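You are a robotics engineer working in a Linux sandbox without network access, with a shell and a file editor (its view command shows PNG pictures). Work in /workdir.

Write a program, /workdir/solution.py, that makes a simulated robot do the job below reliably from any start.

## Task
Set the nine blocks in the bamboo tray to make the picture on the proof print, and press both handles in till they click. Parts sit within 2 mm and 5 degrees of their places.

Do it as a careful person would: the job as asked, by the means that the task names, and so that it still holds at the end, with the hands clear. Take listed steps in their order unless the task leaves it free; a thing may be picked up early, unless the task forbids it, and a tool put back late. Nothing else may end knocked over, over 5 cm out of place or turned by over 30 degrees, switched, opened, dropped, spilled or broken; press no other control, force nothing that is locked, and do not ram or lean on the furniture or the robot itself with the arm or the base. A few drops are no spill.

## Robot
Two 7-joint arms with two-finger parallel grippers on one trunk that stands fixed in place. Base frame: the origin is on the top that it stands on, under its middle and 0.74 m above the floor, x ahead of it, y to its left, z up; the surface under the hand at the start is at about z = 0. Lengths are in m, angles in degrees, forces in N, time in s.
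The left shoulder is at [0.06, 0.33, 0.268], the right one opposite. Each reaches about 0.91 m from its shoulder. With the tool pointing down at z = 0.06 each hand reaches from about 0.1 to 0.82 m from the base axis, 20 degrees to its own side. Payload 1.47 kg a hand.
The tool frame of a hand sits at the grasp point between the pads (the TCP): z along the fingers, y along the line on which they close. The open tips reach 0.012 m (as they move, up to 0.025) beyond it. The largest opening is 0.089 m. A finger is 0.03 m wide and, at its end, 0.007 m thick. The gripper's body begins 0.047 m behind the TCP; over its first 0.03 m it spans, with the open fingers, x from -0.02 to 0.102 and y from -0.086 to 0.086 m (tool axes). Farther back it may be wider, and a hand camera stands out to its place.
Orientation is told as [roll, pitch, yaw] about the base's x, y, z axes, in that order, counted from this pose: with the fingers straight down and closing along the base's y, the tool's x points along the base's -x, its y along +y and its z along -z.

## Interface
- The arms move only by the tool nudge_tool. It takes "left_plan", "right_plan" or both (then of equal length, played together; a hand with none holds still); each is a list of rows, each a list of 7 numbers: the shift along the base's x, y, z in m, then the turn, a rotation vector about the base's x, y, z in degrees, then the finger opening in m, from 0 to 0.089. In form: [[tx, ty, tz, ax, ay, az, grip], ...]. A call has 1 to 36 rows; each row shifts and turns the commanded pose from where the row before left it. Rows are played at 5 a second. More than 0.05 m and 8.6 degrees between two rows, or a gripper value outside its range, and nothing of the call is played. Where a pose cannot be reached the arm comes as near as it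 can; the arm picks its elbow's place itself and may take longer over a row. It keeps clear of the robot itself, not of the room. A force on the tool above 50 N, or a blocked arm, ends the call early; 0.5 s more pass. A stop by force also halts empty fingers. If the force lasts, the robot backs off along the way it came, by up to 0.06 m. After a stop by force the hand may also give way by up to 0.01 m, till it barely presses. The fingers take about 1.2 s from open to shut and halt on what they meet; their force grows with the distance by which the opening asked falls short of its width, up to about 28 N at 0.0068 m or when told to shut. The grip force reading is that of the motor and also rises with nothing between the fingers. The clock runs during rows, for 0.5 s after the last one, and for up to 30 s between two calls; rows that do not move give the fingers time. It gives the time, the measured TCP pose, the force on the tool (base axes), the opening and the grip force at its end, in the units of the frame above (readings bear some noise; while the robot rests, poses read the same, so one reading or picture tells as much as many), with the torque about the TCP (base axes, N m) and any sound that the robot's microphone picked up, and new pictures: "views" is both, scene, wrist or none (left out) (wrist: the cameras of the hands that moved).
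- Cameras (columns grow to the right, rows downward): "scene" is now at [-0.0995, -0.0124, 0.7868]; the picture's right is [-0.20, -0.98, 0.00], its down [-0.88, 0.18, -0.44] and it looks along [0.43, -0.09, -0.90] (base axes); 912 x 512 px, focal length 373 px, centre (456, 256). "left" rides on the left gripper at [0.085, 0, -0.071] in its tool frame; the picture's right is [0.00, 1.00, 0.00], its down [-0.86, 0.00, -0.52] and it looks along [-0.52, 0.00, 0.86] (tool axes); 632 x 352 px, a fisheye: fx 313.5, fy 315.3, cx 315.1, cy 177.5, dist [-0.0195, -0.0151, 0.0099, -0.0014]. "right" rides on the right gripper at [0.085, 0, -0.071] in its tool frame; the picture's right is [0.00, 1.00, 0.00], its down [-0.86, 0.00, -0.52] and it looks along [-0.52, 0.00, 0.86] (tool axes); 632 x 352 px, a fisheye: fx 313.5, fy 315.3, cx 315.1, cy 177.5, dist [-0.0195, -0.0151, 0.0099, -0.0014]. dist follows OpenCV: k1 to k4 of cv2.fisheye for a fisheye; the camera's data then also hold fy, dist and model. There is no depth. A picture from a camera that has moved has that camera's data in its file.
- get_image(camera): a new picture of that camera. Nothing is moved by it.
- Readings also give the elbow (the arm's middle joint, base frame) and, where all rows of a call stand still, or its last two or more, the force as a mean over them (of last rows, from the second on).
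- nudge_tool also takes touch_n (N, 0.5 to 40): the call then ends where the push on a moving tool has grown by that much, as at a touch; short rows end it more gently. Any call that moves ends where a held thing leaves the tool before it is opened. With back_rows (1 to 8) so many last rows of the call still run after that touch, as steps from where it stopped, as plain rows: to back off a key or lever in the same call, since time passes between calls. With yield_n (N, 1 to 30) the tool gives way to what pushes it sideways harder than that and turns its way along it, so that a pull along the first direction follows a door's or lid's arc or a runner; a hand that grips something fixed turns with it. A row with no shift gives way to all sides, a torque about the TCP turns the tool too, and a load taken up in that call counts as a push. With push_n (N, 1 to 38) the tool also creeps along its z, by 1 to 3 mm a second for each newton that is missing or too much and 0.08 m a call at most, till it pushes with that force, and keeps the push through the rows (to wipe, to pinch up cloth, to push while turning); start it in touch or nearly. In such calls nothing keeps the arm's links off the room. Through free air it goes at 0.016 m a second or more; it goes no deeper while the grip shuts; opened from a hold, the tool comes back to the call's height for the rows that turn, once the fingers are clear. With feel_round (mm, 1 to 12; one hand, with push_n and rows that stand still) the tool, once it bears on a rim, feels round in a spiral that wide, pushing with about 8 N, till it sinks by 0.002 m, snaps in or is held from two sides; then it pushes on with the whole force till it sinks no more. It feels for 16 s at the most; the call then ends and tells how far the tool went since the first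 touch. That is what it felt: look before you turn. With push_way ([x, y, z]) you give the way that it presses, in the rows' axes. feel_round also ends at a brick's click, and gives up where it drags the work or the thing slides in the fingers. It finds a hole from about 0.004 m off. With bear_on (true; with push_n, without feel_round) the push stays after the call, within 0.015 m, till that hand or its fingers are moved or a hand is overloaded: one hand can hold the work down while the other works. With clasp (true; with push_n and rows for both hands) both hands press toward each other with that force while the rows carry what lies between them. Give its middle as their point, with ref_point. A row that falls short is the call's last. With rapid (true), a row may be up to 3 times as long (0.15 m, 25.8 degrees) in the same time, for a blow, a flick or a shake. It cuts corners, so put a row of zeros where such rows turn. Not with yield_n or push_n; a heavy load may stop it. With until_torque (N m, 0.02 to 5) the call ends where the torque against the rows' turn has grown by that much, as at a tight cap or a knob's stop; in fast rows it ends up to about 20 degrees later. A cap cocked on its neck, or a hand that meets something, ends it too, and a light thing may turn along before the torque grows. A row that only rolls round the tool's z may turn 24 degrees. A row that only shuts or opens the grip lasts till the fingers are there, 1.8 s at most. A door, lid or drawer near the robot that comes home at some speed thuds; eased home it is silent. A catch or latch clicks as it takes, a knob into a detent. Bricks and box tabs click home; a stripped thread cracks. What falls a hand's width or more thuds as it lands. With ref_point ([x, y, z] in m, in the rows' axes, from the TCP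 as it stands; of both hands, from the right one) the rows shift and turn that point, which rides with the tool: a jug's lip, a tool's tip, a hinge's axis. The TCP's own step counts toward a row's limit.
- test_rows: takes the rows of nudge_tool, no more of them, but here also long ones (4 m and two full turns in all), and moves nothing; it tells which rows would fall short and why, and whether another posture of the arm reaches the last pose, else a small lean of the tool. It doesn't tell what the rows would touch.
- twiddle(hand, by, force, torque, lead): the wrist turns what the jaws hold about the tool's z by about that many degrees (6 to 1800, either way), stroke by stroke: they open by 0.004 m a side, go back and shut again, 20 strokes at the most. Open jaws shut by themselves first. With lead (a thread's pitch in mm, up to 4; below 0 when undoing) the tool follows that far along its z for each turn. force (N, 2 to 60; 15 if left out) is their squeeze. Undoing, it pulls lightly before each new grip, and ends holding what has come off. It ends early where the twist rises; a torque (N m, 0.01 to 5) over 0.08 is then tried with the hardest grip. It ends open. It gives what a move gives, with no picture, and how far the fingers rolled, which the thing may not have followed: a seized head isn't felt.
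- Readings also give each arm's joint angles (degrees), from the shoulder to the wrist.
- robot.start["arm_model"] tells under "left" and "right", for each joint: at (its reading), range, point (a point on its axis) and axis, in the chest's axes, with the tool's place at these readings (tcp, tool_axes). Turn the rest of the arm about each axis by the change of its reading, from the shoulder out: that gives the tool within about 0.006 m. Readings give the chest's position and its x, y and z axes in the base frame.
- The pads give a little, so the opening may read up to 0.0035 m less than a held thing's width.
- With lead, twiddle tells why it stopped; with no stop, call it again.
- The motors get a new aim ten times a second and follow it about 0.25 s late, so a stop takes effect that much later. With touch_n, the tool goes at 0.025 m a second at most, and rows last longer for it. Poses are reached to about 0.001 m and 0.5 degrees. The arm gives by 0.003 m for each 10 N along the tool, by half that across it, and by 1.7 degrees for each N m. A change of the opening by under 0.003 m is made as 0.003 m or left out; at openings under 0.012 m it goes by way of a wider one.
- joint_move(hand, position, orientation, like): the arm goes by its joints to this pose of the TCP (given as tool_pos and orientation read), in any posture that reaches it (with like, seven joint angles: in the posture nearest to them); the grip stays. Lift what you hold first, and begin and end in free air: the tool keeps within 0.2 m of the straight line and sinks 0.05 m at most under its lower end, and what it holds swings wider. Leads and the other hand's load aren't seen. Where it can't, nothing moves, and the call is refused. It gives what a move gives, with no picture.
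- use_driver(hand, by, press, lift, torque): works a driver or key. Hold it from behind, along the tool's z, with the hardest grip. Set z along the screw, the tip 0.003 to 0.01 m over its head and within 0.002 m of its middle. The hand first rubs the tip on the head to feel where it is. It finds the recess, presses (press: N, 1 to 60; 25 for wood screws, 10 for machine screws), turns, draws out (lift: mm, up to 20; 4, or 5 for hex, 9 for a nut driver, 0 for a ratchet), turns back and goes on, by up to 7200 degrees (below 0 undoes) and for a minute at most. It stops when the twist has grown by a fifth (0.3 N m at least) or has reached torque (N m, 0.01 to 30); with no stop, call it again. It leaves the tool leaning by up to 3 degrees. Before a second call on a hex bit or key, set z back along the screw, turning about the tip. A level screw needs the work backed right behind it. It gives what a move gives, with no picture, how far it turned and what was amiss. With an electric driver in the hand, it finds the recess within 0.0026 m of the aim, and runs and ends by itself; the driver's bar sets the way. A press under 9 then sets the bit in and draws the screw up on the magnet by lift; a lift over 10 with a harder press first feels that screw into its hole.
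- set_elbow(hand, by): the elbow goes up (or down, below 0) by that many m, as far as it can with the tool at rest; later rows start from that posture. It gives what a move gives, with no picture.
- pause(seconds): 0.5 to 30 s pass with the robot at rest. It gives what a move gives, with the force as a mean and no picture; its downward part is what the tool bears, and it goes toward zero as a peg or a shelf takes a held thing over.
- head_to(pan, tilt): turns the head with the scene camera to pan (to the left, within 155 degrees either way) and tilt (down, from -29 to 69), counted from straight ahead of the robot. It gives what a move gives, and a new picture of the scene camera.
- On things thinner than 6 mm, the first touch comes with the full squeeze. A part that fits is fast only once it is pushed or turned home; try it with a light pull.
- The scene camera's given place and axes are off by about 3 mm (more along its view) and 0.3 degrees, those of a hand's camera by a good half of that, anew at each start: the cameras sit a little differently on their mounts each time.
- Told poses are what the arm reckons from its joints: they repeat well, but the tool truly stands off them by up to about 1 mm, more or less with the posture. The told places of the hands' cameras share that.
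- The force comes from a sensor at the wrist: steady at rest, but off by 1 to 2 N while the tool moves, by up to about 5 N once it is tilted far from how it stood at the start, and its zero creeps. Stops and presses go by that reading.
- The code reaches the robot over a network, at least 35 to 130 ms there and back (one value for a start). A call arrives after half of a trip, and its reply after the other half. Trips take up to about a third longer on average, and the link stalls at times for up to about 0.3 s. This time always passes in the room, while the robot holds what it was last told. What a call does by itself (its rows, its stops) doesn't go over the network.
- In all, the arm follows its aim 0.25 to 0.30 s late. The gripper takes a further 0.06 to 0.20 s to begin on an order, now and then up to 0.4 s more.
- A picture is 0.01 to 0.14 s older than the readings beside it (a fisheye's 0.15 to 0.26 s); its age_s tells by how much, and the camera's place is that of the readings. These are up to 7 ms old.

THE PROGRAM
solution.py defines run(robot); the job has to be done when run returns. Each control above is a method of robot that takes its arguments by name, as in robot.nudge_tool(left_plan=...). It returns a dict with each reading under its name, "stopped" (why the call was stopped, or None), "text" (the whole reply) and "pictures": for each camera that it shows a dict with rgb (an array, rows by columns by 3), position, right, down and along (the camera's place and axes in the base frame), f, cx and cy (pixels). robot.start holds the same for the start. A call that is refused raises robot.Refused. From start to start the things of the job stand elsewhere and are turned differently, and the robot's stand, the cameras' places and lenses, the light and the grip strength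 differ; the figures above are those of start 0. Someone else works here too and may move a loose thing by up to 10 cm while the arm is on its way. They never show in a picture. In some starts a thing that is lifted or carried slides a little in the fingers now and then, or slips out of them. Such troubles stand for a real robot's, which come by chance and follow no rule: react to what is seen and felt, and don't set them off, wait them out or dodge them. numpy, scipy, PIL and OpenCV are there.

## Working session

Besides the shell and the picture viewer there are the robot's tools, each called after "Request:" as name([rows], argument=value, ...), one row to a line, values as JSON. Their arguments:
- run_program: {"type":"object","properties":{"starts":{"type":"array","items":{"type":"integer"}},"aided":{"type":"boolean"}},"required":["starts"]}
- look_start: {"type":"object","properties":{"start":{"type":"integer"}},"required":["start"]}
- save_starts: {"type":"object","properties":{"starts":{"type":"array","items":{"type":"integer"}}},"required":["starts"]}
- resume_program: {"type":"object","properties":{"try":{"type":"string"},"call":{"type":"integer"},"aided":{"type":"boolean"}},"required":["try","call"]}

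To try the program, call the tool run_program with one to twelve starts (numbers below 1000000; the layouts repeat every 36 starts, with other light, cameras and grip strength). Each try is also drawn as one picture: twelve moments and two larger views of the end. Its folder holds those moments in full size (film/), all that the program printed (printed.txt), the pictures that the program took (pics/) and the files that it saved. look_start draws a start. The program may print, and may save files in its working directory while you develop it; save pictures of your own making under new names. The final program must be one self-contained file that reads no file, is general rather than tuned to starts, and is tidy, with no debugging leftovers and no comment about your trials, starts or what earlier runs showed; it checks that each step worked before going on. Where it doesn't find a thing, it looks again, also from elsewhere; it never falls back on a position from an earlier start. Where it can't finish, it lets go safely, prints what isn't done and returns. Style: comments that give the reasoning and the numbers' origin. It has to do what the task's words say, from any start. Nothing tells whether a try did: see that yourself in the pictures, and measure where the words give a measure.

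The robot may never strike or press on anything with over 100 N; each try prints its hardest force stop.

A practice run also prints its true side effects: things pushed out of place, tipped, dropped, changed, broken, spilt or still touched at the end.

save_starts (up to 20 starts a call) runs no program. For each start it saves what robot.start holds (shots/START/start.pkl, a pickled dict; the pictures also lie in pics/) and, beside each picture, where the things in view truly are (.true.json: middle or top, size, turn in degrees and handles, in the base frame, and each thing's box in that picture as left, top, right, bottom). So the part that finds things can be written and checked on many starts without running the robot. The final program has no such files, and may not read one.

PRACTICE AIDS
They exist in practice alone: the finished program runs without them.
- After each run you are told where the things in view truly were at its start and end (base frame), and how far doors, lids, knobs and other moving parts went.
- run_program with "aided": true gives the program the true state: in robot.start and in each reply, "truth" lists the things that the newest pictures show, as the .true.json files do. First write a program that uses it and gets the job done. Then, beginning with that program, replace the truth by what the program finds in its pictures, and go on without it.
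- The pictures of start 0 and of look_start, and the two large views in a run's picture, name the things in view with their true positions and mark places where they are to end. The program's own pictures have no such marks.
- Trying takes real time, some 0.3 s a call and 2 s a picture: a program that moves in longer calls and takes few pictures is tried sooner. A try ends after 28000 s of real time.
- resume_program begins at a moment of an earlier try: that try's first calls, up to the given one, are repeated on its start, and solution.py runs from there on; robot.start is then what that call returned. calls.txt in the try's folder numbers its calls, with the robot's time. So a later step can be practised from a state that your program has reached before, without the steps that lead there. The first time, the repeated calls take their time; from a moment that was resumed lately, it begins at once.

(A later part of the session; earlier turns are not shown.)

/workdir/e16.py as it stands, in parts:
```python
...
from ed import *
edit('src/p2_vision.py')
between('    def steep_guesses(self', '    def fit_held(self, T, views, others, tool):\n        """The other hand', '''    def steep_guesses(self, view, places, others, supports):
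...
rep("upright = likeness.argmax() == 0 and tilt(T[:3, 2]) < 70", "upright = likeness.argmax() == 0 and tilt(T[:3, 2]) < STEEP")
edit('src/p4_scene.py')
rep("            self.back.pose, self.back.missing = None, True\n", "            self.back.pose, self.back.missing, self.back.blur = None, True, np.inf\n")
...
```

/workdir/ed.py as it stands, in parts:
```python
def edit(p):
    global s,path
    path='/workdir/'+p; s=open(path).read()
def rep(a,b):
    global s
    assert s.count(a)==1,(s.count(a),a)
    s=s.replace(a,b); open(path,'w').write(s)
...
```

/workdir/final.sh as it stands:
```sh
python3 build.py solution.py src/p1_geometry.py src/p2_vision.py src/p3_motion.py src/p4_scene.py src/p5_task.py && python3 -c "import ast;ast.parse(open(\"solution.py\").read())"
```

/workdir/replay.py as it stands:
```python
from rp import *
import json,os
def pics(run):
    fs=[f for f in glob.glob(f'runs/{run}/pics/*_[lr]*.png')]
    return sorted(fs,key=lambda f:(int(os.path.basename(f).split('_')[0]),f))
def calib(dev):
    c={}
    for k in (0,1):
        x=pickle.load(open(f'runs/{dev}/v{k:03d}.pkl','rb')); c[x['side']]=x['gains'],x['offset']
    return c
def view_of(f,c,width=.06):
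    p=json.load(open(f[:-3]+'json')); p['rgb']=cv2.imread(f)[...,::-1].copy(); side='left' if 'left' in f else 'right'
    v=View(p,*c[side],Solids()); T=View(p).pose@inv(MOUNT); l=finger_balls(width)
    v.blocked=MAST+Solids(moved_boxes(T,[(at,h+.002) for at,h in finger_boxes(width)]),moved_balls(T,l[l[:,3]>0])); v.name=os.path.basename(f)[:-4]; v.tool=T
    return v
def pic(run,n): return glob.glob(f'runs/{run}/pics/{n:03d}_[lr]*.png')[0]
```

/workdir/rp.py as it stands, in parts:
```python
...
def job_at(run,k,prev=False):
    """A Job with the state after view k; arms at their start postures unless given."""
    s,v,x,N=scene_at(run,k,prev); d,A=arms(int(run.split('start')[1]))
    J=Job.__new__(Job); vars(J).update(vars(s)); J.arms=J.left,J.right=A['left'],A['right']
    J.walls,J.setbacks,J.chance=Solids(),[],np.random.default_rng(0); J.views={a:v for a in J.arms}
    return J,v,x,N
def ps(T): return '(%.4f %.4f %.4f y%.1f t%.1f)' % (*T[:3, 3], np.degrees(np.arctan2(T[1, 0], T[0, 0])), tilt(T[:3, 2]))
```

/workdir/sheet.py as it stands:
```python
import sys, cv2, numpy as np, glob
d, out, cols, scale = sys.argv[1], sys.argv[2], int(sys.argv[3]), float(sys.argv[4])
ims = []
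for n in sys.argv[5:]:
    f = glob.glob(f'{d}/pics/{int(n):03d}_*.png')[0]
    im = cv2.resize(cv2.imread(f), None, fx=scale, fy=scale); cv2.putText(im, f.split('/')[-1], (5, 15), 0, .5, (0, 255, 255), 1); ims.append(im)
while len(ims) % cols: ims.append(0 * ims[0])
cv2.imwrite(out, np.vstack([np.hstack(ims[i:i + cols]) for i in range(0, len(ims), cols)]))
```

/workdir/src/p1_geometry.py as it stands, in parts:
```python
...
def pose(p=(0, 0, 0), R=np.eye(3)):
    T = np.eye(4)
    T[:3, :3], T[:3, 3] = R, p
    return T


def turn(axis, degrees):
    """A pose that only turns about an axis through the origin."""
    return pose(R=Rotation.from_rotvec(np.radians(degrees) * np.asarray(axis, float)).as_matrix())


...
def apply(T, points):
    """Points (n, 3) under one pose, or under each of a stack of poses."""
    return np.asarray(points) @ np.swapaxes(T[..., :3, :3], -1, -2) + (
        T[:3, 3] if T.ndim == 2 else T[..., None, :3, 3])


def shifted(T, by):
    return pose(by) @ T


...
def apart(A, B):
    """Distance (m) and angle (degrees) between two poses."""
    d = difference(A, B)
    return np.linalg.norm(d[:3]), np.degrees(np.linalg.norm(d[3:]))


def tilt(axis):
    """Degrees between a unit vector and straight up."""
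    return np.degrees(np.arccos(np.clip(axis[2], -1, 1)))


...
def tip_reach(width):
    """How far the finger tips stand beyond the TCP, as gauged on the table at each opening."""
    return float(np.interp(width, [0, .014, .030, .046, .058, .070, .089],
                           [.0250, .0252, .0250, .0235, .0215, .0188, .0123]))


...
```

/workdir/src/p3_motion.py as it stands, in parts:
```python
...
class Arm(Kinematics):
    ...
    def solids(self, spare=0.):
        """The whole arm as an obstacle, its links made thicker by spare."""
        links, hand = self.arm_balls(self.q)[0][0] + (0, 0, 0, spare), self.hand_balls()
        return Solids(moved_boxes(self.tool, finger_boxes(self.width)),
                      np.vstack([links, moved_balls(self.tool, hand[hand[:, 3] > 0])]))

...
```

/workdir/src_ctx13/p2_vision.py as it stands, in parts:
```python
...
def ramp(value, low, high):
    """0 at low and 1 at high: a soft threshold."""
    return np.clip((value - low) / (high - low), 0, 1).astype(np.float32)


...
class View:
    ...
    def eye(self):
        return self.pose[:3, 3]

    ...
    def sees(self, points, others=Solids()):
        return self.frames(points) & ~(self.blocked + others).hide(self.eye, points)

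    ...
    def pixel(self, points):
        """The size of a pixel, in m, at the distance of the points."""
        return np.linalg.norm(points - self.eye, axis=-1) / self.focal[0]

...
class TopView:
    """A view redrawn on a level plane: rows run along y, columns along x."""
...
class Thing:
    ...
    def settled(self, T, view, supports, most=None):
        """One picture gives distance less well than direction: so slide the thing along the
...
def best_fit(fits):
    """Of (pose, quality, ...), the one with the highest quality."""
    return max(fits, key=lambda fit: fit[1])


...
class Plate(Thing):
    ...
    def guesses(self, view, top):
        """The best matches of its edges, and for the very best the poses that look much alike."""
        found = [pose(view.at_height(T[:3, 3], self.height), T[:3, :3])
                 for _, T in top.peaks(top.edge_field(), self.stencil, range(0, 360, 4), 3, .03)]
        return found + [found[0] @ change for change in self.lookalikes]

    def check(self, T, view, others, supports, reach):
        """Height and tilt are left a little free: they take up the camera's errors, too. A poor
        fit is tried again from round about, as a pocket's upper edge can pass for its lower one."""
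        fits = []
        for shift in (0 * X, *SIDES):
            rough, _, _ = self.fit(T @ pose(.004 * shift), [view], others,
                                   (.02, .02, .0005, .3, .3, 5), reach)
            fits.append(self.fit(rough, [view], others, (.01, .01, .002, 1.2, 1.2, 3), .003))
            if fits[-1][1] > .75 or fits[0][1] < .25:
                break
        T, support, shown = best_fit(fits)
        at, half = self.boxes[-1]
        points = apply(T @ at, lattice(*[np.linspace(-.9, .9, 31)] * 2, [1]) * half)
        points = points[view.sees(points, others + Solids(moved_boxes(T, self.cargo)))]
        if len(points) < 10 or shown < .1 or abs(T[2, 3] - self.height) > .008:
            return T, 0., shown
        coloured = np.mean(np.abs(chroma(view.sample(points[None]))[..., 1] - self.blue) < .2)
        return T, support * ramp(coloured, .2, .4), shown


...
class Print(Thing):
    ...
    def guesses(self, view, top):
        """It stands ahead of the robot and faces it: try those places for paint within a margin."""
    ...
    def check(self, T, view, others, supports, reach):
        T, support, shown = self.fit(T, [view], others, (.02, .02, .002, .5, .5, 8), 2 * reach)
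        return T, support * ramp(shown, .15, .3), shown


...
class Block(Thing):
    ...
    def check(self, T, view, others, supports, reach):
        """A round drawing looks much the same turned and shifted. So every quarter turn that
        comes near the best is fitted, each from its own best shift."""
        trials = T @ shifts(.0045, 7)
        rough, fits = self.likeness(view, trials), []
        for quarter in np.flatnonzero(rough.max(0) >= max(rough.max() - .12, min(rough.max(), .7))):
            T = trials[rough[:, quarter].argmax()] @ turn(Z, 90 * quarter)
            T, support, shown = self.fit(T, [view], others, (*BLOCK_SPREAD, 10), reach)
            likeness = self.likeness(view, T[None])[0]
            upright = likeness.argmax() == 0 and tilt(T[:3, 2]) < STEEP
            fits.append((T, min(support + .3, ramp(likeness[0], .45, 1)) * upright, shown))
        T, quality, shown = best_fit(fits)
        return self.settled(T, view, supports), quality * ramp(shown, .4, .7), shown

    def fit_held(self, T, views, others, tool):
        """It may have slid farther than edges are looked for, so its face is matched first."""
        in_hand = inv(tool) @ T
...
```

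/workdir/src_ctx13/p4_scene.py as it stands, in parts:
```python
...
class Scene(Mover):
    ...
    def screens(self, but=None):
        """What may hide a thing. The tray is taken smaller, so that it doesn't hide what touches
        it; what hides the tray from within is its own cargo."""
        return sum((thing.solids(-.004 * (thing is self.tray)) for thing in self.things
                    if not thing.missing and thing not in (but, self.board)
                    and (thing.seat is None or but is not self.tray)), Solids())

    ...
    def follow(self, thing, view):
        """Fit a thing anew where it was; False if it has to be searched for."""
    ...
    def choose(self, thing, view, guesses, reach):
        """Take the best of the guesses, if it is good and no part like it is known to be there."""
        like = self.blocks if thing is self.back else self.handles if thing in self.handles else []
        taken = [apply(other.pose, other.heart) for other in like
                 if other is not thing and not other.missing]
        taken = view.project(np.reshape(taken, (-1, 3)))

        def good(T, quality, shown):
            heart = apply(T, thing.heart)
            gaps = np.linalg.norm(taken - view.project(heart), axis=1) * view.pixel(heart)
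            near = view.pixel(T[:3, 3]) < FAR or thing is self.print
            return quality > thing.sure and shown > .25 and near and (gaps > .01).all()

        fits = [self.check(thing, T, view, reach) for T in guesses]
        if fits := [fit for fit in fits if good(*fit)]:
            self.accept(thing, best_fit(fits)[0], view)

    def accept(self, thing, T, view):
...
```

```bash
cd /workdir && export OMP_NUM_THREADS=1 && cat > t_195e.py <<'EOF'
from replay import *
run,dev='052_start195','053_start195'; c=calib(dev)
J,v,x,N=job_at(dev,80); J.edges_too=False
B=J.board; T0=B.pose
fs=[f for f in pics(run) if 560<int(os.path.basename(f).split('_')[0])<1060]
V=[view_of(f,c,.06) for f in fs]
B.pose=T0@turn(Z,180)
for v in V:
    was=B.pose; q=J.check(B,B.pose,v,.004)[1:]
    if not (f:=J.follow(B,v)):
        top=TopView(v,.022,J.print.solids()); J.choose(B,v,B.guesses(v,top),.008)
    print(v.name,'z %.2f'%v.eye[2],'%.2f/%.2f'%q,'kept' if f else 'searched',ps(B.pose))
    if apart(B.pose,T0)[1]<10: B.pose=T0@turn(Z,180); print('   corrected')
EOF
python3 t_195e.py | head -70
```

```text
570_right z 0.18 0.64/0.43 kept (0.2567 -0.3318 0.0210 y85.3 t0.0)
573_right z 0.16 0.66/0.40 kept (0.2564 -0.3314 0.0210 y85.3 t0.0)
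578_right z 0.30 0.59/0.48 searched (0.2564 -0.3314 0.0210 y85.3 t0.0)
583_right z 0.18 0.44/0.54 searched (0.2576 -0.3309 0.0210 y-94.8 t0.0)
   corrected
586_right z 0.16 0.40/0.52 searched (0.2578 -0.3317 0.0210 y-94.6 t0.0)
   corrected
595_right z 0.21 0.22/0.18 kept (0.2593 -0.3265 0.0210 y85.5 t0.0)
604_left z 0.22 0.00/0.00 kept (0.2593 -0.3265 0.0210 y85.5 t0.0)
606_right z 0.15 0.00/0.00 kept (0.2593 -0.3265 0.0210 y85.5 t0.0)
615_left z 0.22 0.00/0.00 kept (0.2593 -0.3265 0.0210 y85.5 t0.0)
617_right z 0.15 0.00/0.00 kept (0.2593 -0.3265 0.0210 y85.5 t0.0)
629_right z 0.18 0.00/0.44 searched (0.2576 -0.3311 0.0210 y-94.4 t0.0)
   corrected
632_right z 0.13 0.29/0.34 kept (0.2593 -0.3265 0.0210 y85.5 t0.0)
642_right z 0.18 0.03/0.45 searched (0.2570 -0.3310 0.0210 y-95.1 t0.0)
   corrected
645_right z 0.13 0.20/0.45 searched (0.2593 -0.3265 0.0210 y85.5 t0.0)
652_right z 0.18 0.00/0.00 kept (0.2593 -0.3265 0.0210 y85.5 t0.0)
655_right z 0.18 0.00/0.00 kept (0.2593 -0.3265 0.0210 y85.5 t0.0)
664_right z 0.21 0.00/0.00 kept (0.2593 -0.3265 0.0210 y85.5 t0.0)
674_left z 0.19 0.00/0.00 kept (0.2593 -0.3265 0.0210 y85.5 t0.0)
677_right z 0.15 0.00/0.00 kept (0.2593 -0.3265 0.0210 y85.5 t0.0)
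700_left z 0.18 0.00/0.00 kept (0.2593 -0.3265 0.0210 y85.5 t0.0)
703_left z 0.13 0.00/0.00 kept (0.2593 -0.3265 0.0210 y85.5 t0.0)
713_left z 0.18 0.49/0.26 kept (0.2593 -0.3265 0.0210 y85.5 t0.0)
716_left z 0.13 0.00/0.12 kept (0.2593 -0.3265 0.0210 y85.5 t0.0)
727_right z 0.18 0.00/0.00 kept (0.2593 -0.3265 0.0210 y85.5 t0.0)
730_right z 0.13 0.00/0.00 kept (0.2593 -0.3265 0.0210 y85.5 t0.0)
741_right z 0.18 0.48/0.24 kept (0.2593 -0.3265 0.0210 y85.5 t0.0)
744_right z 0.13 0.00/0.13 kept (0.2593 -0.3265 0.0210 y85.5 t0.0)
754_right z 0.18 0.31/0.33 kept (0.2593 -0.3265 0.0210 y85.5 t0.0)
758_right z 0.13 0.00/0.18 kept (0.2593 -0.3265 0.0210 y85.5 t0.0)
768_right z 0.18 0.09/0.44 searched (0.2580 -0.3314 0.0210 y-94.6 t0.0)
   corrected
771_right z 0.13 0.20/0.43 searched (0.2593 -0.3265 0.0210 y85.5 t0.0)
777_right z 0.27 0.38/0.32 kept (0.2593 -0.3265 0.0210 y85.5 t0.0)
780_right z 0.27 0.00/0.08 kept (0.2593 -0.3265 0.0210 y85.5 t0.0)
833_right z 0.27 0.06/0.60 searched (0.2593 -0.3265 0.0210 y85.5 t0.0)
885_right z 0.18 0.00/0.00 kept (0.2593 -0.3265 0.0210 y85.5 t0.0)
888_right z 0.13 0.00/0.00 kept (0.2593 -0.3265 0.0210 y85.5 t0.0)
893_right z 0.30 0.44/0.59 searched (0.2593 -0.3265 0.0210 y85.5 t0.0)
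902_left z 0.18 0.00/0.52 searched (0.2575 -0.3320 0.0210 y-95.0 t0.0)
   corrected
905_left z 0.13 0.00/0.48 searched (0.2576 -0.3322 0.0210 y-95.1 t0.0)
   corrected
914_left z 0.18 0.43/0.58 searched (0.2577 -0.3312 0.0210 y-94.5 t0.0)
   corrected
917_left z 0.13 0.21/0.48 searched (0.2579 -0.3315 0.0210 y-94.4 t0.0)
   corrected
929_right z 0.18 0.05/0.37 kept (0.2593 -0.3265 0.0210 y85.5 t0.0)
932_right z 0.13 0.48/0.32 kept (0.2593 -0.3265 0.0210 y85.5 t0.0)
942_right z 0.18 0.24/0.54 searched (0.2593 -0.3265 0.0210 y85.5 t0.0)
945_right z 0.13 0.00/0.49 searched (0.2572 -0.3317 0.0210 y-95.3 t0.0)
   corrected
955_right z 0.18 0.41/0.57 searched (0.2580 -0.3311 0.0210 y-94.4 t0.0)
   corrected
959_right z 0.13 0.13/0.46 searched (0.2575 -0.3315 0.0210 y-94.3 t0.0)
   corrected
970_right z 0.18 0.45/0.26 kept (0.2593 -0.3265 0.0210 y85.5 t0.0)
973_right z 0.13 0.00/0.12 kept (0.2593 -0.3265 0.0210 y85.5 t0.0)
981_right z 0.18 0.09/0.37 kept (0.2593 -0.3265 0.0210 y85.5 t0.0)
984_right z 0.13 0.45/0.26 kept (0.2593 -0.3265 0.0210 y85.5 t0.0)
996_left z 0.18 0.52/0.27 kept (0.2593 -0.3265 0.0210 y85.5 t0.0)
999_left z 0.13 0.00/0.12 kept (0.2593 -0.3265 0.0210 y85.5 t0.0)
1005_right z 0.30 0.22/0.25 kept (0.2593 -0.3265 0.0210 y85.5 t0.0)
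1012_right z 0.18 0.00/0.00 kept (0.2593 -0.3265 0.0210 y85.5 t0.0)
1015_right z 0.13 0.00/0.00 kept (0.2593 -0.3265 0.0210 y85.5 t0.0)
1028_left z 0.23 0.41/0.63 searched (0.2593 -0.3265 0.0210 y85.5 t0.0)
1043_right z 0.27 0.35/0.13 kept (0.2593 -0.3265 0.0210 y85.5 t0.0)
```

```bash
cd /workdir && export OMP_NUM_THREADS=1 && cat > t_195f.py <<'EOF'
from replay import *
run,dev='052_start195','053_start195'; c=calib(dev)
J,v,x,N=job_at(dev,80); H=J.handles[0].pose
for f in pics(run):
    n=int(os.path.basename(f).split('_')[0])
    if n>700: break
    v=view_of(f,c,.03); T=v.tool@pose(.03*Z)
    tip=apply(T,tip_reach(.046)*Z)
    print(v.name,np.round(tip*1e3).astype(int),'%.0f'%tilt(-T[:3,2]),end=' | ')
EOF
python3 t_195f.py; python3 sheet.py runs/052_start195 tmp/s195.png 3 0.8 570 573 578 583 586 629 632 642 645
```

```text
000_left [403 414 214] 0 | 000_right [463  -8 274] 0 | 008_right [419  11 241] 45 | 013_right [ 387 -125  169] 43 | 017_right [ 242 -270  184] 38 | 021_right [ 400 -378  182] 40 | 026_right [  94 -104  191] 27 | 030_right [287 -76 197] 15 | 037_left [322 268 195] 17 | 041_left [162 159 184] 37 | 045_left [390 295 189] 30 | 052_right [ 430 -261   52] 0 | 056_right [ 431 -261    5] 1 | 067_right [218  33  60] 0 | 075_right [216  36   2] 2 | 085_right [219  34  28] 2 | 095_right [ 165 -230   60] 24 | 098_right [ 157 -245   20] 24 | 110_right [218  -4  67] 24 | 118_right [215  -5   9] 24 | 125_right [218  -4   9] 24 | 133_right [218  -5   9] 24 | 141_right [217  -7   8] 24 | 148_right [218  -5   8] 24 | 156_right [217  -5   8] 24 | 166_right [217  -5  35] 24 | 172_right [ 285 -207   53] 5 | 175_right [ 286 -204   16] 1 | 187_left [346 156  54] 9 | 190_left [350 150  16] 2 | 199_left [336 -89  59] 0 | 207_left [337 -85   1] 1 | 216_left [334 -88  27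] 0 | 223_right [ 315 -181  170] 11 | 230_left [188 184  51] 1 | 233_left [189 187  15] 1 | 244_left [337 -27  59] 0 | 251_left [338 -30   1] 0 | 261_left [339 -27  26] 1 | 267_left [477 213  51] 0 | 270_left [478 213   4] 1 | 280_left [339  32  59] 0 | 288_left [341  33   1] 0 | 297_left [339  34  27] 0 | 303_left [389 272  51] 1 | 307_left [390 273  15] 0 | 315_left [278 -27  58] 0 | 322_left [276 -23   2] 0 | 332_left [275 -26  27] 0 | 340_left [233 277  55] 5 | 343_left [233 278  15] 1 | 352_left [279  34  59] 0 | 360_left [279  31   2] 0 | 369_left [279  34  28] 1 | 377_left [312 281  51] 0 | 380_left [314 282  15] 1 | 389_left [278 -86  58] 1 | 396_left [285 -86   5] 6 | 405_left [267 -47 167] 17 | 413_right [ 231 -227   53] 1 | 417_right [ 230 -220   14] 1 | 421_right [ 254 -238  172] 2 | 427_right [ 229 -220   53] 2 | 430_right [ 230 -219   16] 1 | 441_right [ 267 -209  168] 18 | 446_right [278 -86  55] 5 | 449_right [279 -86  29] 6 | 458_right [276 -85  60] 1 | 465_right [278 -84   1] 0 | 474_right [277 -86  27] 0 | 479_right [ 245 -158   66] 20 | 483_right [ 231 -167   23] 20 | 492_right [215 -85  59] 1 | 499_right [220 -85   2] 1 | 509_right [216 -83  28] 2 | 513_right [251 -50 144] 14 | 516_right [193  16 144] 12 | 570_right [ 300 -359   56] 1 | 573_right [ 293 -354   32] 0 | 578_right [ 316 -360  171] 10 | 583_right [ 288 -317   56] 0 | 586_right [ 288 -316   32] 1 | 595_right [170  -4  87] 1 | 604_left [224  29 103] 52 | 606_right [174  -5  21] 1 | 615_left [224  29 103] 52 | 617_right [171  -6  18] 3 | 629_right [ 176 -187   56] 0 | 632_right [ 170 -182    4] 1 | 642_right [ 168 -183   56] 0 | 645_right [ 177 -182    4] 0 | 652_right [173 -35  57] 0 | 655_right [171 -36  56] 2 | 664_right [169 -43  86] 0 | 674_left [240   4 100] 55 | 677_right [166 -43  24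] 0 | 700_left [ 195 -152   55] 0 | 
```

View /workdir/tmp/s195.png

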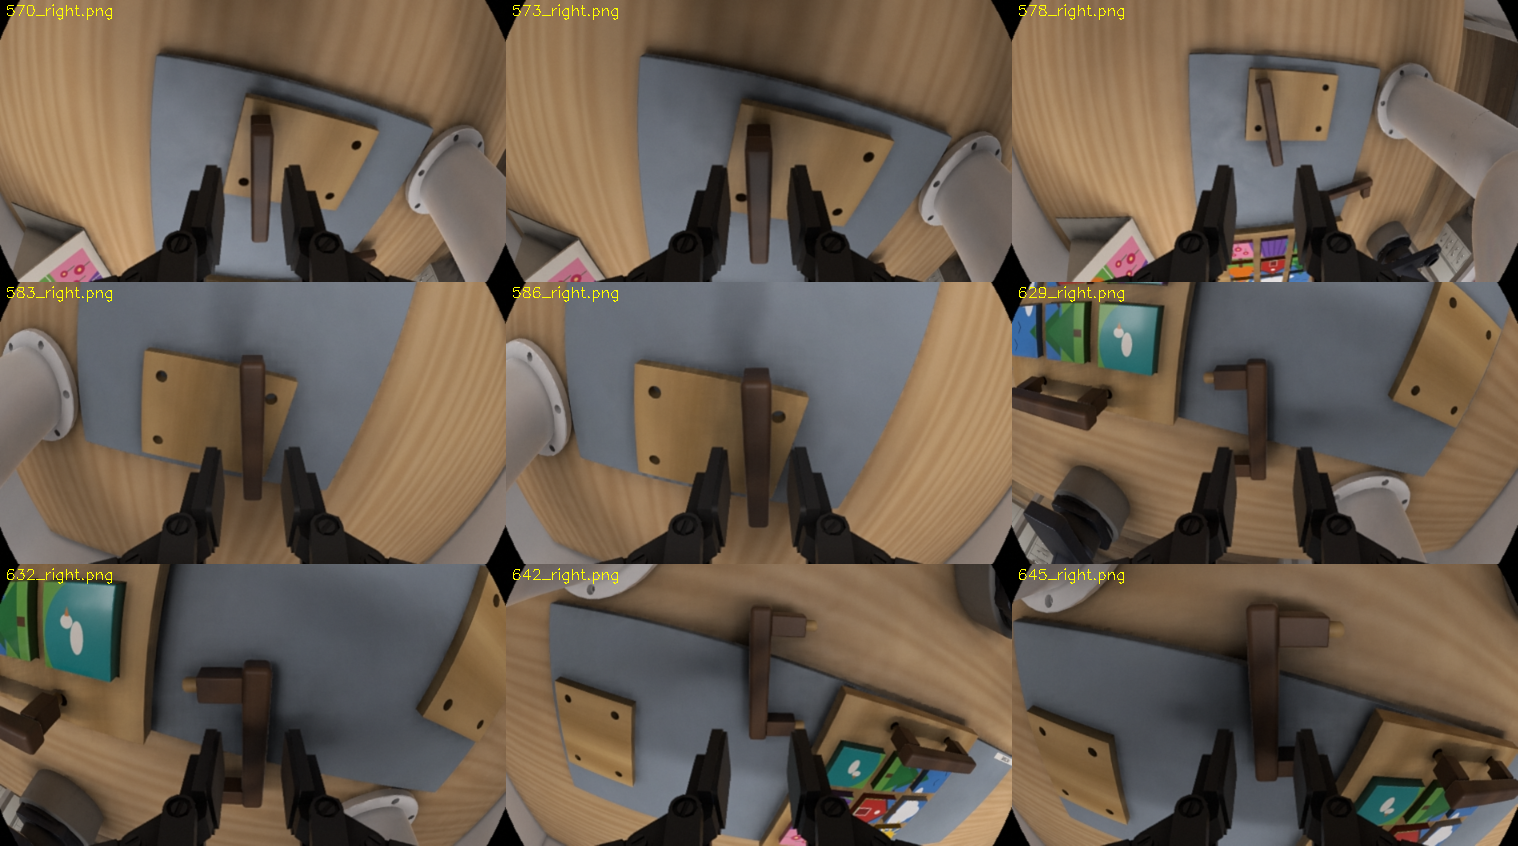

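```bash
cd /workdir && export OMP_NUM_THREADS=1 && cat > t_195g.py <<'EOF'
from replay import *
run,dev='052_start195','053_start195'; c=calib(dev)
J,v,x,N=job_at(dev,80); J.edges_too=False
B=J.board; T0=B.pose@pose((.004,-.003,0))
for f in pics(run):
    n=int(os.path.basename(f).split('_')[0])
    if n>645 or n<470: continue
    v=view_of(f,c,.03 if n>560 else .046 if n<516 else 0)
    J.follow(J.tray,v)
    q=J.check(B,T0,v,.004)[1:]
    top=TopView(v,.022,J.print.solids())
    fits=[J.check(B,T,v,.008) for T in B.guesses(v,top)]
    wrong=[b for b in fits if b[1]>.5 and (apart(b[0],T0)[0]>.015 or apart(b[0],T0)[1]>10)]
    right=[b[1] for b in fits if not (apart(b[0],T0)[0]>.015 or apart(b[0],T0)[1]>10)]
    print(v.name,'true %.2f/%.2f px %.4f'%(*q,v.pixel(T0[:3,3])),'search right %.2f'%max(right,default=0),*['| %s %.2f/%.2f'%(ps(b[0]),*b[1:]) for b in wrong])
EOF
python3 t_195g.py
```

```text
474_right true 0.92/0.26 px 0.0009 search right 0.00 | (0.3115 -0.0692 0.0210 y-91.1 t0.1) 0.61/0.16
479_right true 0.78/0.15 px 0.0007 search right 0.00
483_right true 0.00/0.07 px 0.0005 search right 0.00
492_right true 0.92/0.17 px 0.0012 search right 0.00
499_right true 0.00/0.04 px 0.0011 search right 0.00
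509_right true 0.00/0.05 px 0.0011 search right 0.00
513_right true 0.81/0.51 px 0.0013 search right 0.00
516_right true 0.72/0.50 px 0.0015 search right 0.00 | (0.2847 0.0087 0.0210 y85.9 t0.0) 0.62/0.21
570_right true 0.74/0.55 px 0.0006 search right 0.74 | (0.2567 -0.3317 0.0196 y85.3 t0.3) 0.61/0.46
573_right true 0.74/0.52 px 0.0006 search right 0.74 | (0.2557 -0.3315 0.0199 y85.2 t0.4) 0.66/0.41
578_right true 0.83/0.49 px 0.0010 search right 0.83 | (0.2559 -0.3309 0.0190 y85.3 t0.2) 0.61/0.48
583_right true 0.75/0.44 px 0.0006 search right 0.74
586_right true 0.74/0.43 px 0.0005 search right 0.74
595_right true 0.59/0.16 px 0.0015 search right 0.00 | (0.3168 0.0107 0.0210 y88.9 t0.1) 0.58/0.27
604_left true 0.00/0.05 px 0.0014 search right 0.00 | (0.2301 0.0152 0.0210 y88.9 t0.0) 0.68/0.14
606_right true 0.00/0.04 px 0.0014 search right 0.00 | (0.3088 0.0102 0.0210 y89.0 t0.4) 0.75/0.17
615_left true 0.00/0.05 px 0.0014 search right 0.00
617_right true 0.00/0.05 px 0.0014 search right 0.00 | (0.2709 0.0122 0.0213 y88.9 t0.2) 0.77/0.12
629_right true 0.85/0.39 px 0.0007 search right 0.85
632_right true 0.81/0.28 px 0.0006 search right 0.81
642_right true 0.72/0.69 px 0.0008 search right 0.75
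645_right true 0.68/0.55 px 0.0007 search right 0.68 | (0.2204 0.0113 0.0210 y178.9 t0.2) 0.71/0.10
```

```bash
cd /workdir && grep -o -H "MOVED [0-9]* board([^)]*)" runs/0[345]*/log.txt | awk '{ if ($2>12) print }' | head -40; echo; grep -c "" /dev/null; ls runs/0[345]*/log.txt | wc -l; grep -h -o "view [0-9]* call [0-9]* [a-z]* eye [^]]*\] [0-9.]*s.*found board" runs/0[345]*/log.txt | awk '{print $2}' | sort -n | uniq -c
```

```text
runs/037_start146/log.txt:MOVED 13 board(0.3117 -0.4247 0.0210 y-90.7 t0.0)
runs/041_start2/log.txt:MOVED 16 board(0.3180 -0.4155 0.0210 y-90.1 t0.0)
runs/041_start21/log.txt:MOVED 17 board(0.3522 -0.1573 0.0210 y-87.6 t0.0)
runs/041_start7/log.txt:MOVED 38 board(0.3232 -0.3110 0.0210 y-89.7 t0.0)
runs/046_start10/log.txt:MOVED 17 board(0.3414 -0.3272 0.0210 y-90.1 t0.0)
runs/047_start5/log.txt:MOVED 20 board(0.3110 -0.5088 0.0210 y-90.1 t0.0)
runs/047_start5/log.txt:MOVED 21 board(0.3107 -0.4880 0.0210 y-89.8 t0.0)
runs/047_start5/log.txt:MOVED 21 board(0.3083 -0.5074 0.0210 y-90.6 t0.0)
runs/047_start5/log.txt:MOVED 19 board(0.3111 -0.4889 0.0210 y-89.9 t0.0)

0
24
     14 1
      5 3
      5 4
      3 16
      2 17
      1 18
      1 20
      2 21
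      1 23
      1 30
      1 33
```

```bash
cd /workdir && export OMP_NUM_THREADS=1 && python3 t_190.py > tmp/190_before.txt; python3 - <<'EOF'
import sys; sys.path.insert(0,'.')
from ed import *
edit('src/p2_vision.py')
rep('''    def check(self, T, view, others, supports, reach):
        """A round drawing looks much the same turned and shifted. So every quarter turn that
''','''    def fit_face(self, T, view, others, reach):
        """A round drawing looks much the same turned and shifted. So every quarter turn that
''')
rep('''        T, quality, shown = best_fit(fits)
        return self.settled(T, view, supports), quality * ramp(shown, .4, .7), shown

    def fit_held(self, T, views, others, tool):
        """It may have slid''','''        return best_fit(fits)

    def check(self, T, view, others, supports, reach):
        """The sun's rays match at every 30 degrees, so a middling fit is tried at those turns."""
        T, quality, shown = self.fit_face(T, view, others, reach)
        if .4 < quality < .85:
            turned = best_fit(self.fit_face(T @ turn(Z, a), view, others, reach) for a in (30, 60))
            if turned[1] > quality + .1:
                T, quality, shown = turned
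        return self.settled(T, view, supports), quality * ramp(shown, .4, .7), shown

    def fit_held(self, T, views, others, tool):
        """It may have slid''')
edit('src/p4_scene.py')
rep('''            return quality > thing.sure and shown > .25 and near and (gaps > .01).all()

''','''            if thing is self.board and not view.sees(heart[None], self.screens())[0]:
                return False         # its edges alone also fit with the holder under the tray
            return quality > thing.sure and shown > .25 and near and (gaps > .01).all()

''')
rep('''        if fits := [fit for fit in fits if good(*fit)]:
''','''        if fits := [fit for fit in fits if good(*fit)]:
            thing.blur = np.inf      # where it was no longer counts
''')
EOF
python3 t_190.py > tmp/190_after.txt; wc -l tmp/190_*.txt; cut -c1-90 tmp/190_before.txt | head -30; echo; cut -c1-90 tmp/190_after.txt | head -30
```

```text
   68 tmp/190_after.txt
   68 tmp/190_before.txt
  136 total
dev pose (0.4140 0.1844 0.0201 y104.0 t5.6)
print 0.7698169418128612
000_left seen  (0.4140 0.1850 0.0181 y103.1 t2.3) q 0.94 blur 0.0017 px 0.0015
000_right seen  (0.4178 0.1840 0.0178 y102.4 t2.3) q 0.92 blur 0.0017 px 0.0015
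008_right seen  (0.4147 0.1843 0.0176 y103.6 t1.0) q 0.97 blur 0.0013 px 0.0011
012_right seen  (0.4147 0.1843 0.0176 y103.6 t1.0) q 0.67 blur 0.0013 px 0.0013
029_right seen  (0.4147 0.1843 0.0176 y103.6 t1.0) q 0.90 blur 0.0013 px 0.0015
034_left seen  (0.4136 0.1830 0.0175 y103.7 t1.1) q 0.96 blur 0.0014 px 0.0012
042_left seen  (0.4096 0.1870 0.0255 y-44.8 t16.7) q 0.65 blur 0.0010 px 0.0010
065_right seen  (0.4096 0.1870 0.0255 y-44.8 t16.7) q 0.63 blur 0.0010 px 0.0009
073_right ----  (0.4096 0.1870 0.0255 y-44.8 t16.7) q 0.35 blur 0.0010 px 0.0008
081_right ----  (0.4096 0.1870 0.0255 y-44.8 t16.7) q 0.32 blur 0.0010 px 0.0008
092_right ----  (0.4096 0.1870 0.0255 y-44.8 t16.7) q 0.53 blur 0.0010 px 0.0008
222_left ---- MISSING (0.4096 0.1870 0.0255 y-44.8 t16.7) q 0.53 blur 0.0010 px 0.0005
225_left ---- MISSING (0.4096 0.1870 0.0255 y-44.8 t16.7) q 0.55 blur 0.0010 px 0.0004
266_left seen  (0.4073 0.1825 0.0235 y-48.4 t13.6) q 0.64 blur 0.0007 px 0.0006
269_left seen  (0.4135 0.1837 0.0207 y132.7 t8.3) q 0.72 blur 0.0006 px 0.0005
274_left seen  (0.4149 0.1849 0.0195 y130.6 t4.9) q 0.73 blur 0.0007 px 0.0006
278_left seen  (0.4129 0.1816 0.0174 y42.3 t1.2) q 0.74 blur 0.0007 px 0.0006
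282_left seen  (0.4128 0.1811 0.0178 y42.7 t1.6) q 0.70 blur 0.0006 px 0.0006
286_left seen  (0.4128 0.1806 0.0181 y43.3 t2.7) q 0.67 blur 0.0006 px 0.0005
293_left seen  (0.4118 0.1831 0.0184 y42.5 t2.8) q 0.70 blur 0.0007 px 0.0006
383_left seen  (0.4118 0.1831 0.0184 y42.5 t2.8) q 0.78 blur 0.0007 px 0.0010
390_left seen  (0.4118 0.1831 0.0184 y42.5 t2.8) q 0.74 blur 0.0007 px 0.0009
400_left seen  (0.4118 0.1831 0.0184 y42.5 t2.8) q 0.75 blur 0.0007 px 0.0009
407_left seen  (0.4124 0.1816 0.0173 y42.0 t0.2) q 0.73 blur 0.0006 px 0.0006
410_left seen  (0.4163 0.1851 0.0176 y132.1 t1.4) q 0.69 blur 0.0006 px 0.0005
415_left seen  (0.4134 0.1823 0.0181 y42.6 t2.2) q 0.68 blur 0.0007 px 0.0006
420_left seen  (0.4131 0.1815 0.0178 y42.0 t1.3) q 0.69 blur 0.0007 px 0.0006
423_left seen  (0.4169 0.1846 0.0183 y131.7 t2.6) q 0.66 blur 0.0006 px 0.0005

dev pose (0.4140 0.1844 0.0201 y104.0 t5.6)
print 0.7698169418128612
000_left seen  (0.4140 0.1850 0.0181 y103.1 t2.3) q 0.94 blur 0.0017 px 0.0015
000_right seen  (0.4178 0.1840 0.0178 y102.4 t2.3) q 0.92 blur 0.0017 px 0.0015
008_right seen  (0.4147 0.1843 0.0176 y103.6 t1.0) q 0.97 blur 0.0013 px 0.0011
012_right seen  (0.4147 0.1843 0.0176 y103.6 t1.0) q 0.67 blur 0.0013 px 0.0013
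029_right seen  (0.4147 0.1843 0.0176 y103.6 t1.0) q 0.90 blur 0.0013 px 0.0015
034_left seen  (0.4136 0.1830 0.0175 y103.7 t1.1) q 0.96 blur 0.0014 px 0.0012
042_left seen  (0.4096 0.1870 0.0255 y-44.8 t16.7) q 0.65 blur 0.0010 px 0.0010
065_right seen  (0.4166 0.1853 0.0173 y103.5 t0.7) q 0.96 blur 0.0015 px 0.0009
073_right seen  (0.4166 0.1853 0.0173 y103.7 t0.5) q 0.94 blur 0.0018 px 0.0008
081_right seen  (0.4166 0.1853 0.0172 y103.7 t0.4) q 0.94 blur 0.0018 px 0.0008
092_right seen  (0.4171 0.1859 0.0174 y103.8 t0.7) q 0.95 blur 0.0017 px 0.0008
222_left ----  (0.4171 0.1859 0.0174 y103.8 t0.7) q 0.49 blur 0.0017 px 0.0005
225_left ----  (0.4171 0.1859 0.0174 y103.8 t0.7) q 0.53 blur 0.0017 px 0.0004
266_left seen  (0.4145 0.1834 0.0176 y103.5 t0.8) q 0.99 blur 0.0007 px 0.0006
269_left seen  (0.4148 0.1838 0.0174 y104.2 t1.3) q 0.97 blur 0.0006 px 0.0005
274_left seen  (0.4148 0.1840 0.0173 y104.1 t1.1) q 0.99 blur 0.0007 px 0.0006
278_left seen  (0.4151 0.1834 0.0188 y104.6 t3.9) q 0.97 blur 0.0007 px 0.0006
282_left seen  (0.4150 0.1832 0.0174 y104.1 t1.4) q 0.94 blur 0.0006 px 0.0006
286_left seen  (0.4150 0.1832 0.0169 y103.8 t0.2) q 0.93 blur 0.0006 px 0.0005
293_left seen  (0.4149 0.1845 0.0175 y103.7 t0.9) q 0.99 blur 0.0007 px 0.0006
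383_left seen  (0.4149 0.1845 0.0175 y103.7 t0.9) q 0.95 blur 0.0007 px 0.0010
390_left seen  (0.4149 0.1845 0.0175 y103.7 t0.9) q 0.91 blur 0.0007 px 0.0009
400_left seen  (0.4149 0.1845 0.0175 y103.7 t0.9) q 0.94 blur 0.0007 px 0.0010
407_left seen  (0.4148 0.1829 0.0179 y104.6 t2.6) q 0.94 blur 0.0006 px 0.0006
410_left seen  (0.4152 0.1833 0.0172 y104.1 t0.5) q 0.94 blur 0.0006 px 0.0005
415_left seen  (0.4160 0.1834 0.0176 y104.5 t2.2) q 0.99 blur 0.0007 px 0.0006
420_left seen  (0.4151 0.1832 0.0179 y104.9 t2.5) q 0.94 blur 0.0007 px 0.0006
423_left seen  (0.4151 0.1835 0.0169 y103.8 t0.3) q 0.95 blur 0.0006 px 0.0005
```

```bash
cd /workdir && export OMP_NUM_THREADS=1 && sh final.sh && awk 'length>100' solution.py | head; diff final_ctx13.py solution.py; python3 -m pyflakes solution.py 2>/dev/null | head; cp solution.py final_ctx14a.py
```

```text
164,165c164,165
<     def gap(self, balls):
<         """The least distance to any solid, for each set (..., n, 4) of balls."""
---
>     def gaps(self, balls):
>         """The least distance to each box, and to any ball, for each set (..., n, 4) of balls."""
170,171c170,174
<         least = np.minimum(to_boxes.min(1, initial=1), to_balls.min(1, initial=1))
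<         return (least - every[:, 3]).reshape(balls.shape[:-1]).min(-1)
---
>         each = np.c_[to_boxes, to_balls.min(1, initial=1)] - every[:, 3:]
>         return each.reshape(*balls.shape[:-1], each.shape[1]).min(-2)
> 
>     def gap(self, balls):
>         return self.gaps(balls).min(-1)
886c889
<     def check(self, T, view, others, supports, reach):
---
>     def fit_face(self, T, view, others, reach):
897c900,908
<         T, quality, shown = best_fit(fits)
---
>         return best_fit(fits)
> 
>     def check(self, T, view, others, supports, reach):
>         """The sun's rays match at every 30 degrees, so a middling fit is tried at those turns."""
>         T, quality, shown = self.fit_face(T, view, others, reach)
>         if .4 < quality < .85:
>             turned = best_fit(self.fit_face(T @ turn(Z, a), view, others, reach) for a in (30, 60))
>             if turned[1] > quality + .1:
>                 T, quality, shown = turned
1198c1209
<     def links_gap(self, links, hand, solids):
---
>     def link_gaps(self, links, hand, solids):
1201c1212
<         return np.min([solids.gap(links), self.own_gap(links, hand), over_parts], 0)
---
>         return np.c_[solids.gaps(links), self.own_gap(links, hand), over_parts]
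1217c1228
<         gap = self.links_gap(self.arm_balls(q)[0], hands, solids)
---
>         gap = self.link_gaps(self.arm_balls(q)[0], hands, solids).min(1)
1241,1242c1252,1253
<         """For each posture: the room that is left over the gaps to be kept, and how far a load
<         would fall. Behind the robot's feet it would miss the table."""
---
>         """For each posture: the room that is left over each of the gaps to be kept, and how far
>         a load would fall. Behind the robot's feet it would miss the table."""
1245c1256
<         gap = np.minimum(self.links_gap(links, hand, solids), solids.gap(hand))
---
>         gaps = np.c_[self.link_gaps(links, hand, solids), solids.gaps(hand)]
1247c1258
<         return np.minimum(gap - ARM_GAP, bottom(hand) - CEILING_OF_PARTS), fall * bool(self.load)
---
>         return np.c_[gaps - ARM_GAP, bottom(hand) - CEILING_OF_PARTS], fall * bool(self.load)
1261c1272
<         length[:, 1 + len(best):][:, room[1 + len(best):] < 0] = np.inf
---
>         length[:, 1 + len(best):][:, room[1 + len(best):].min(1) < 0] = np.inf
1275,1276c1286,1288
<                 # An end that is already tight may be left, or reached, by a line no tighter.
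<                 if room_on_line.min() < min(0, room[a], room[b]) - .001:
---
>                 # A gap that is tight at an end may be as tight on the way, but no other gap may.
>                 spare = (room_on_line - room[[a, b]].min(0, initial=0)).min(1)
>                 if spare.min() < -.001:
1279c1291
<                     via = ways(line[room_on_line.argmin()], nodes, self.load)
---
>                     via = ways(line[spare.argmin()], nodes, self.load)
1557a1570,1571
>             if thing is self.board and not view.sees(heart[None], self.screens())[0]:
>                 return False         # its edges alone also fit with the holder under the tray
1561a1576
>             thing.blur = np.inf      # where it was no longer counts
```

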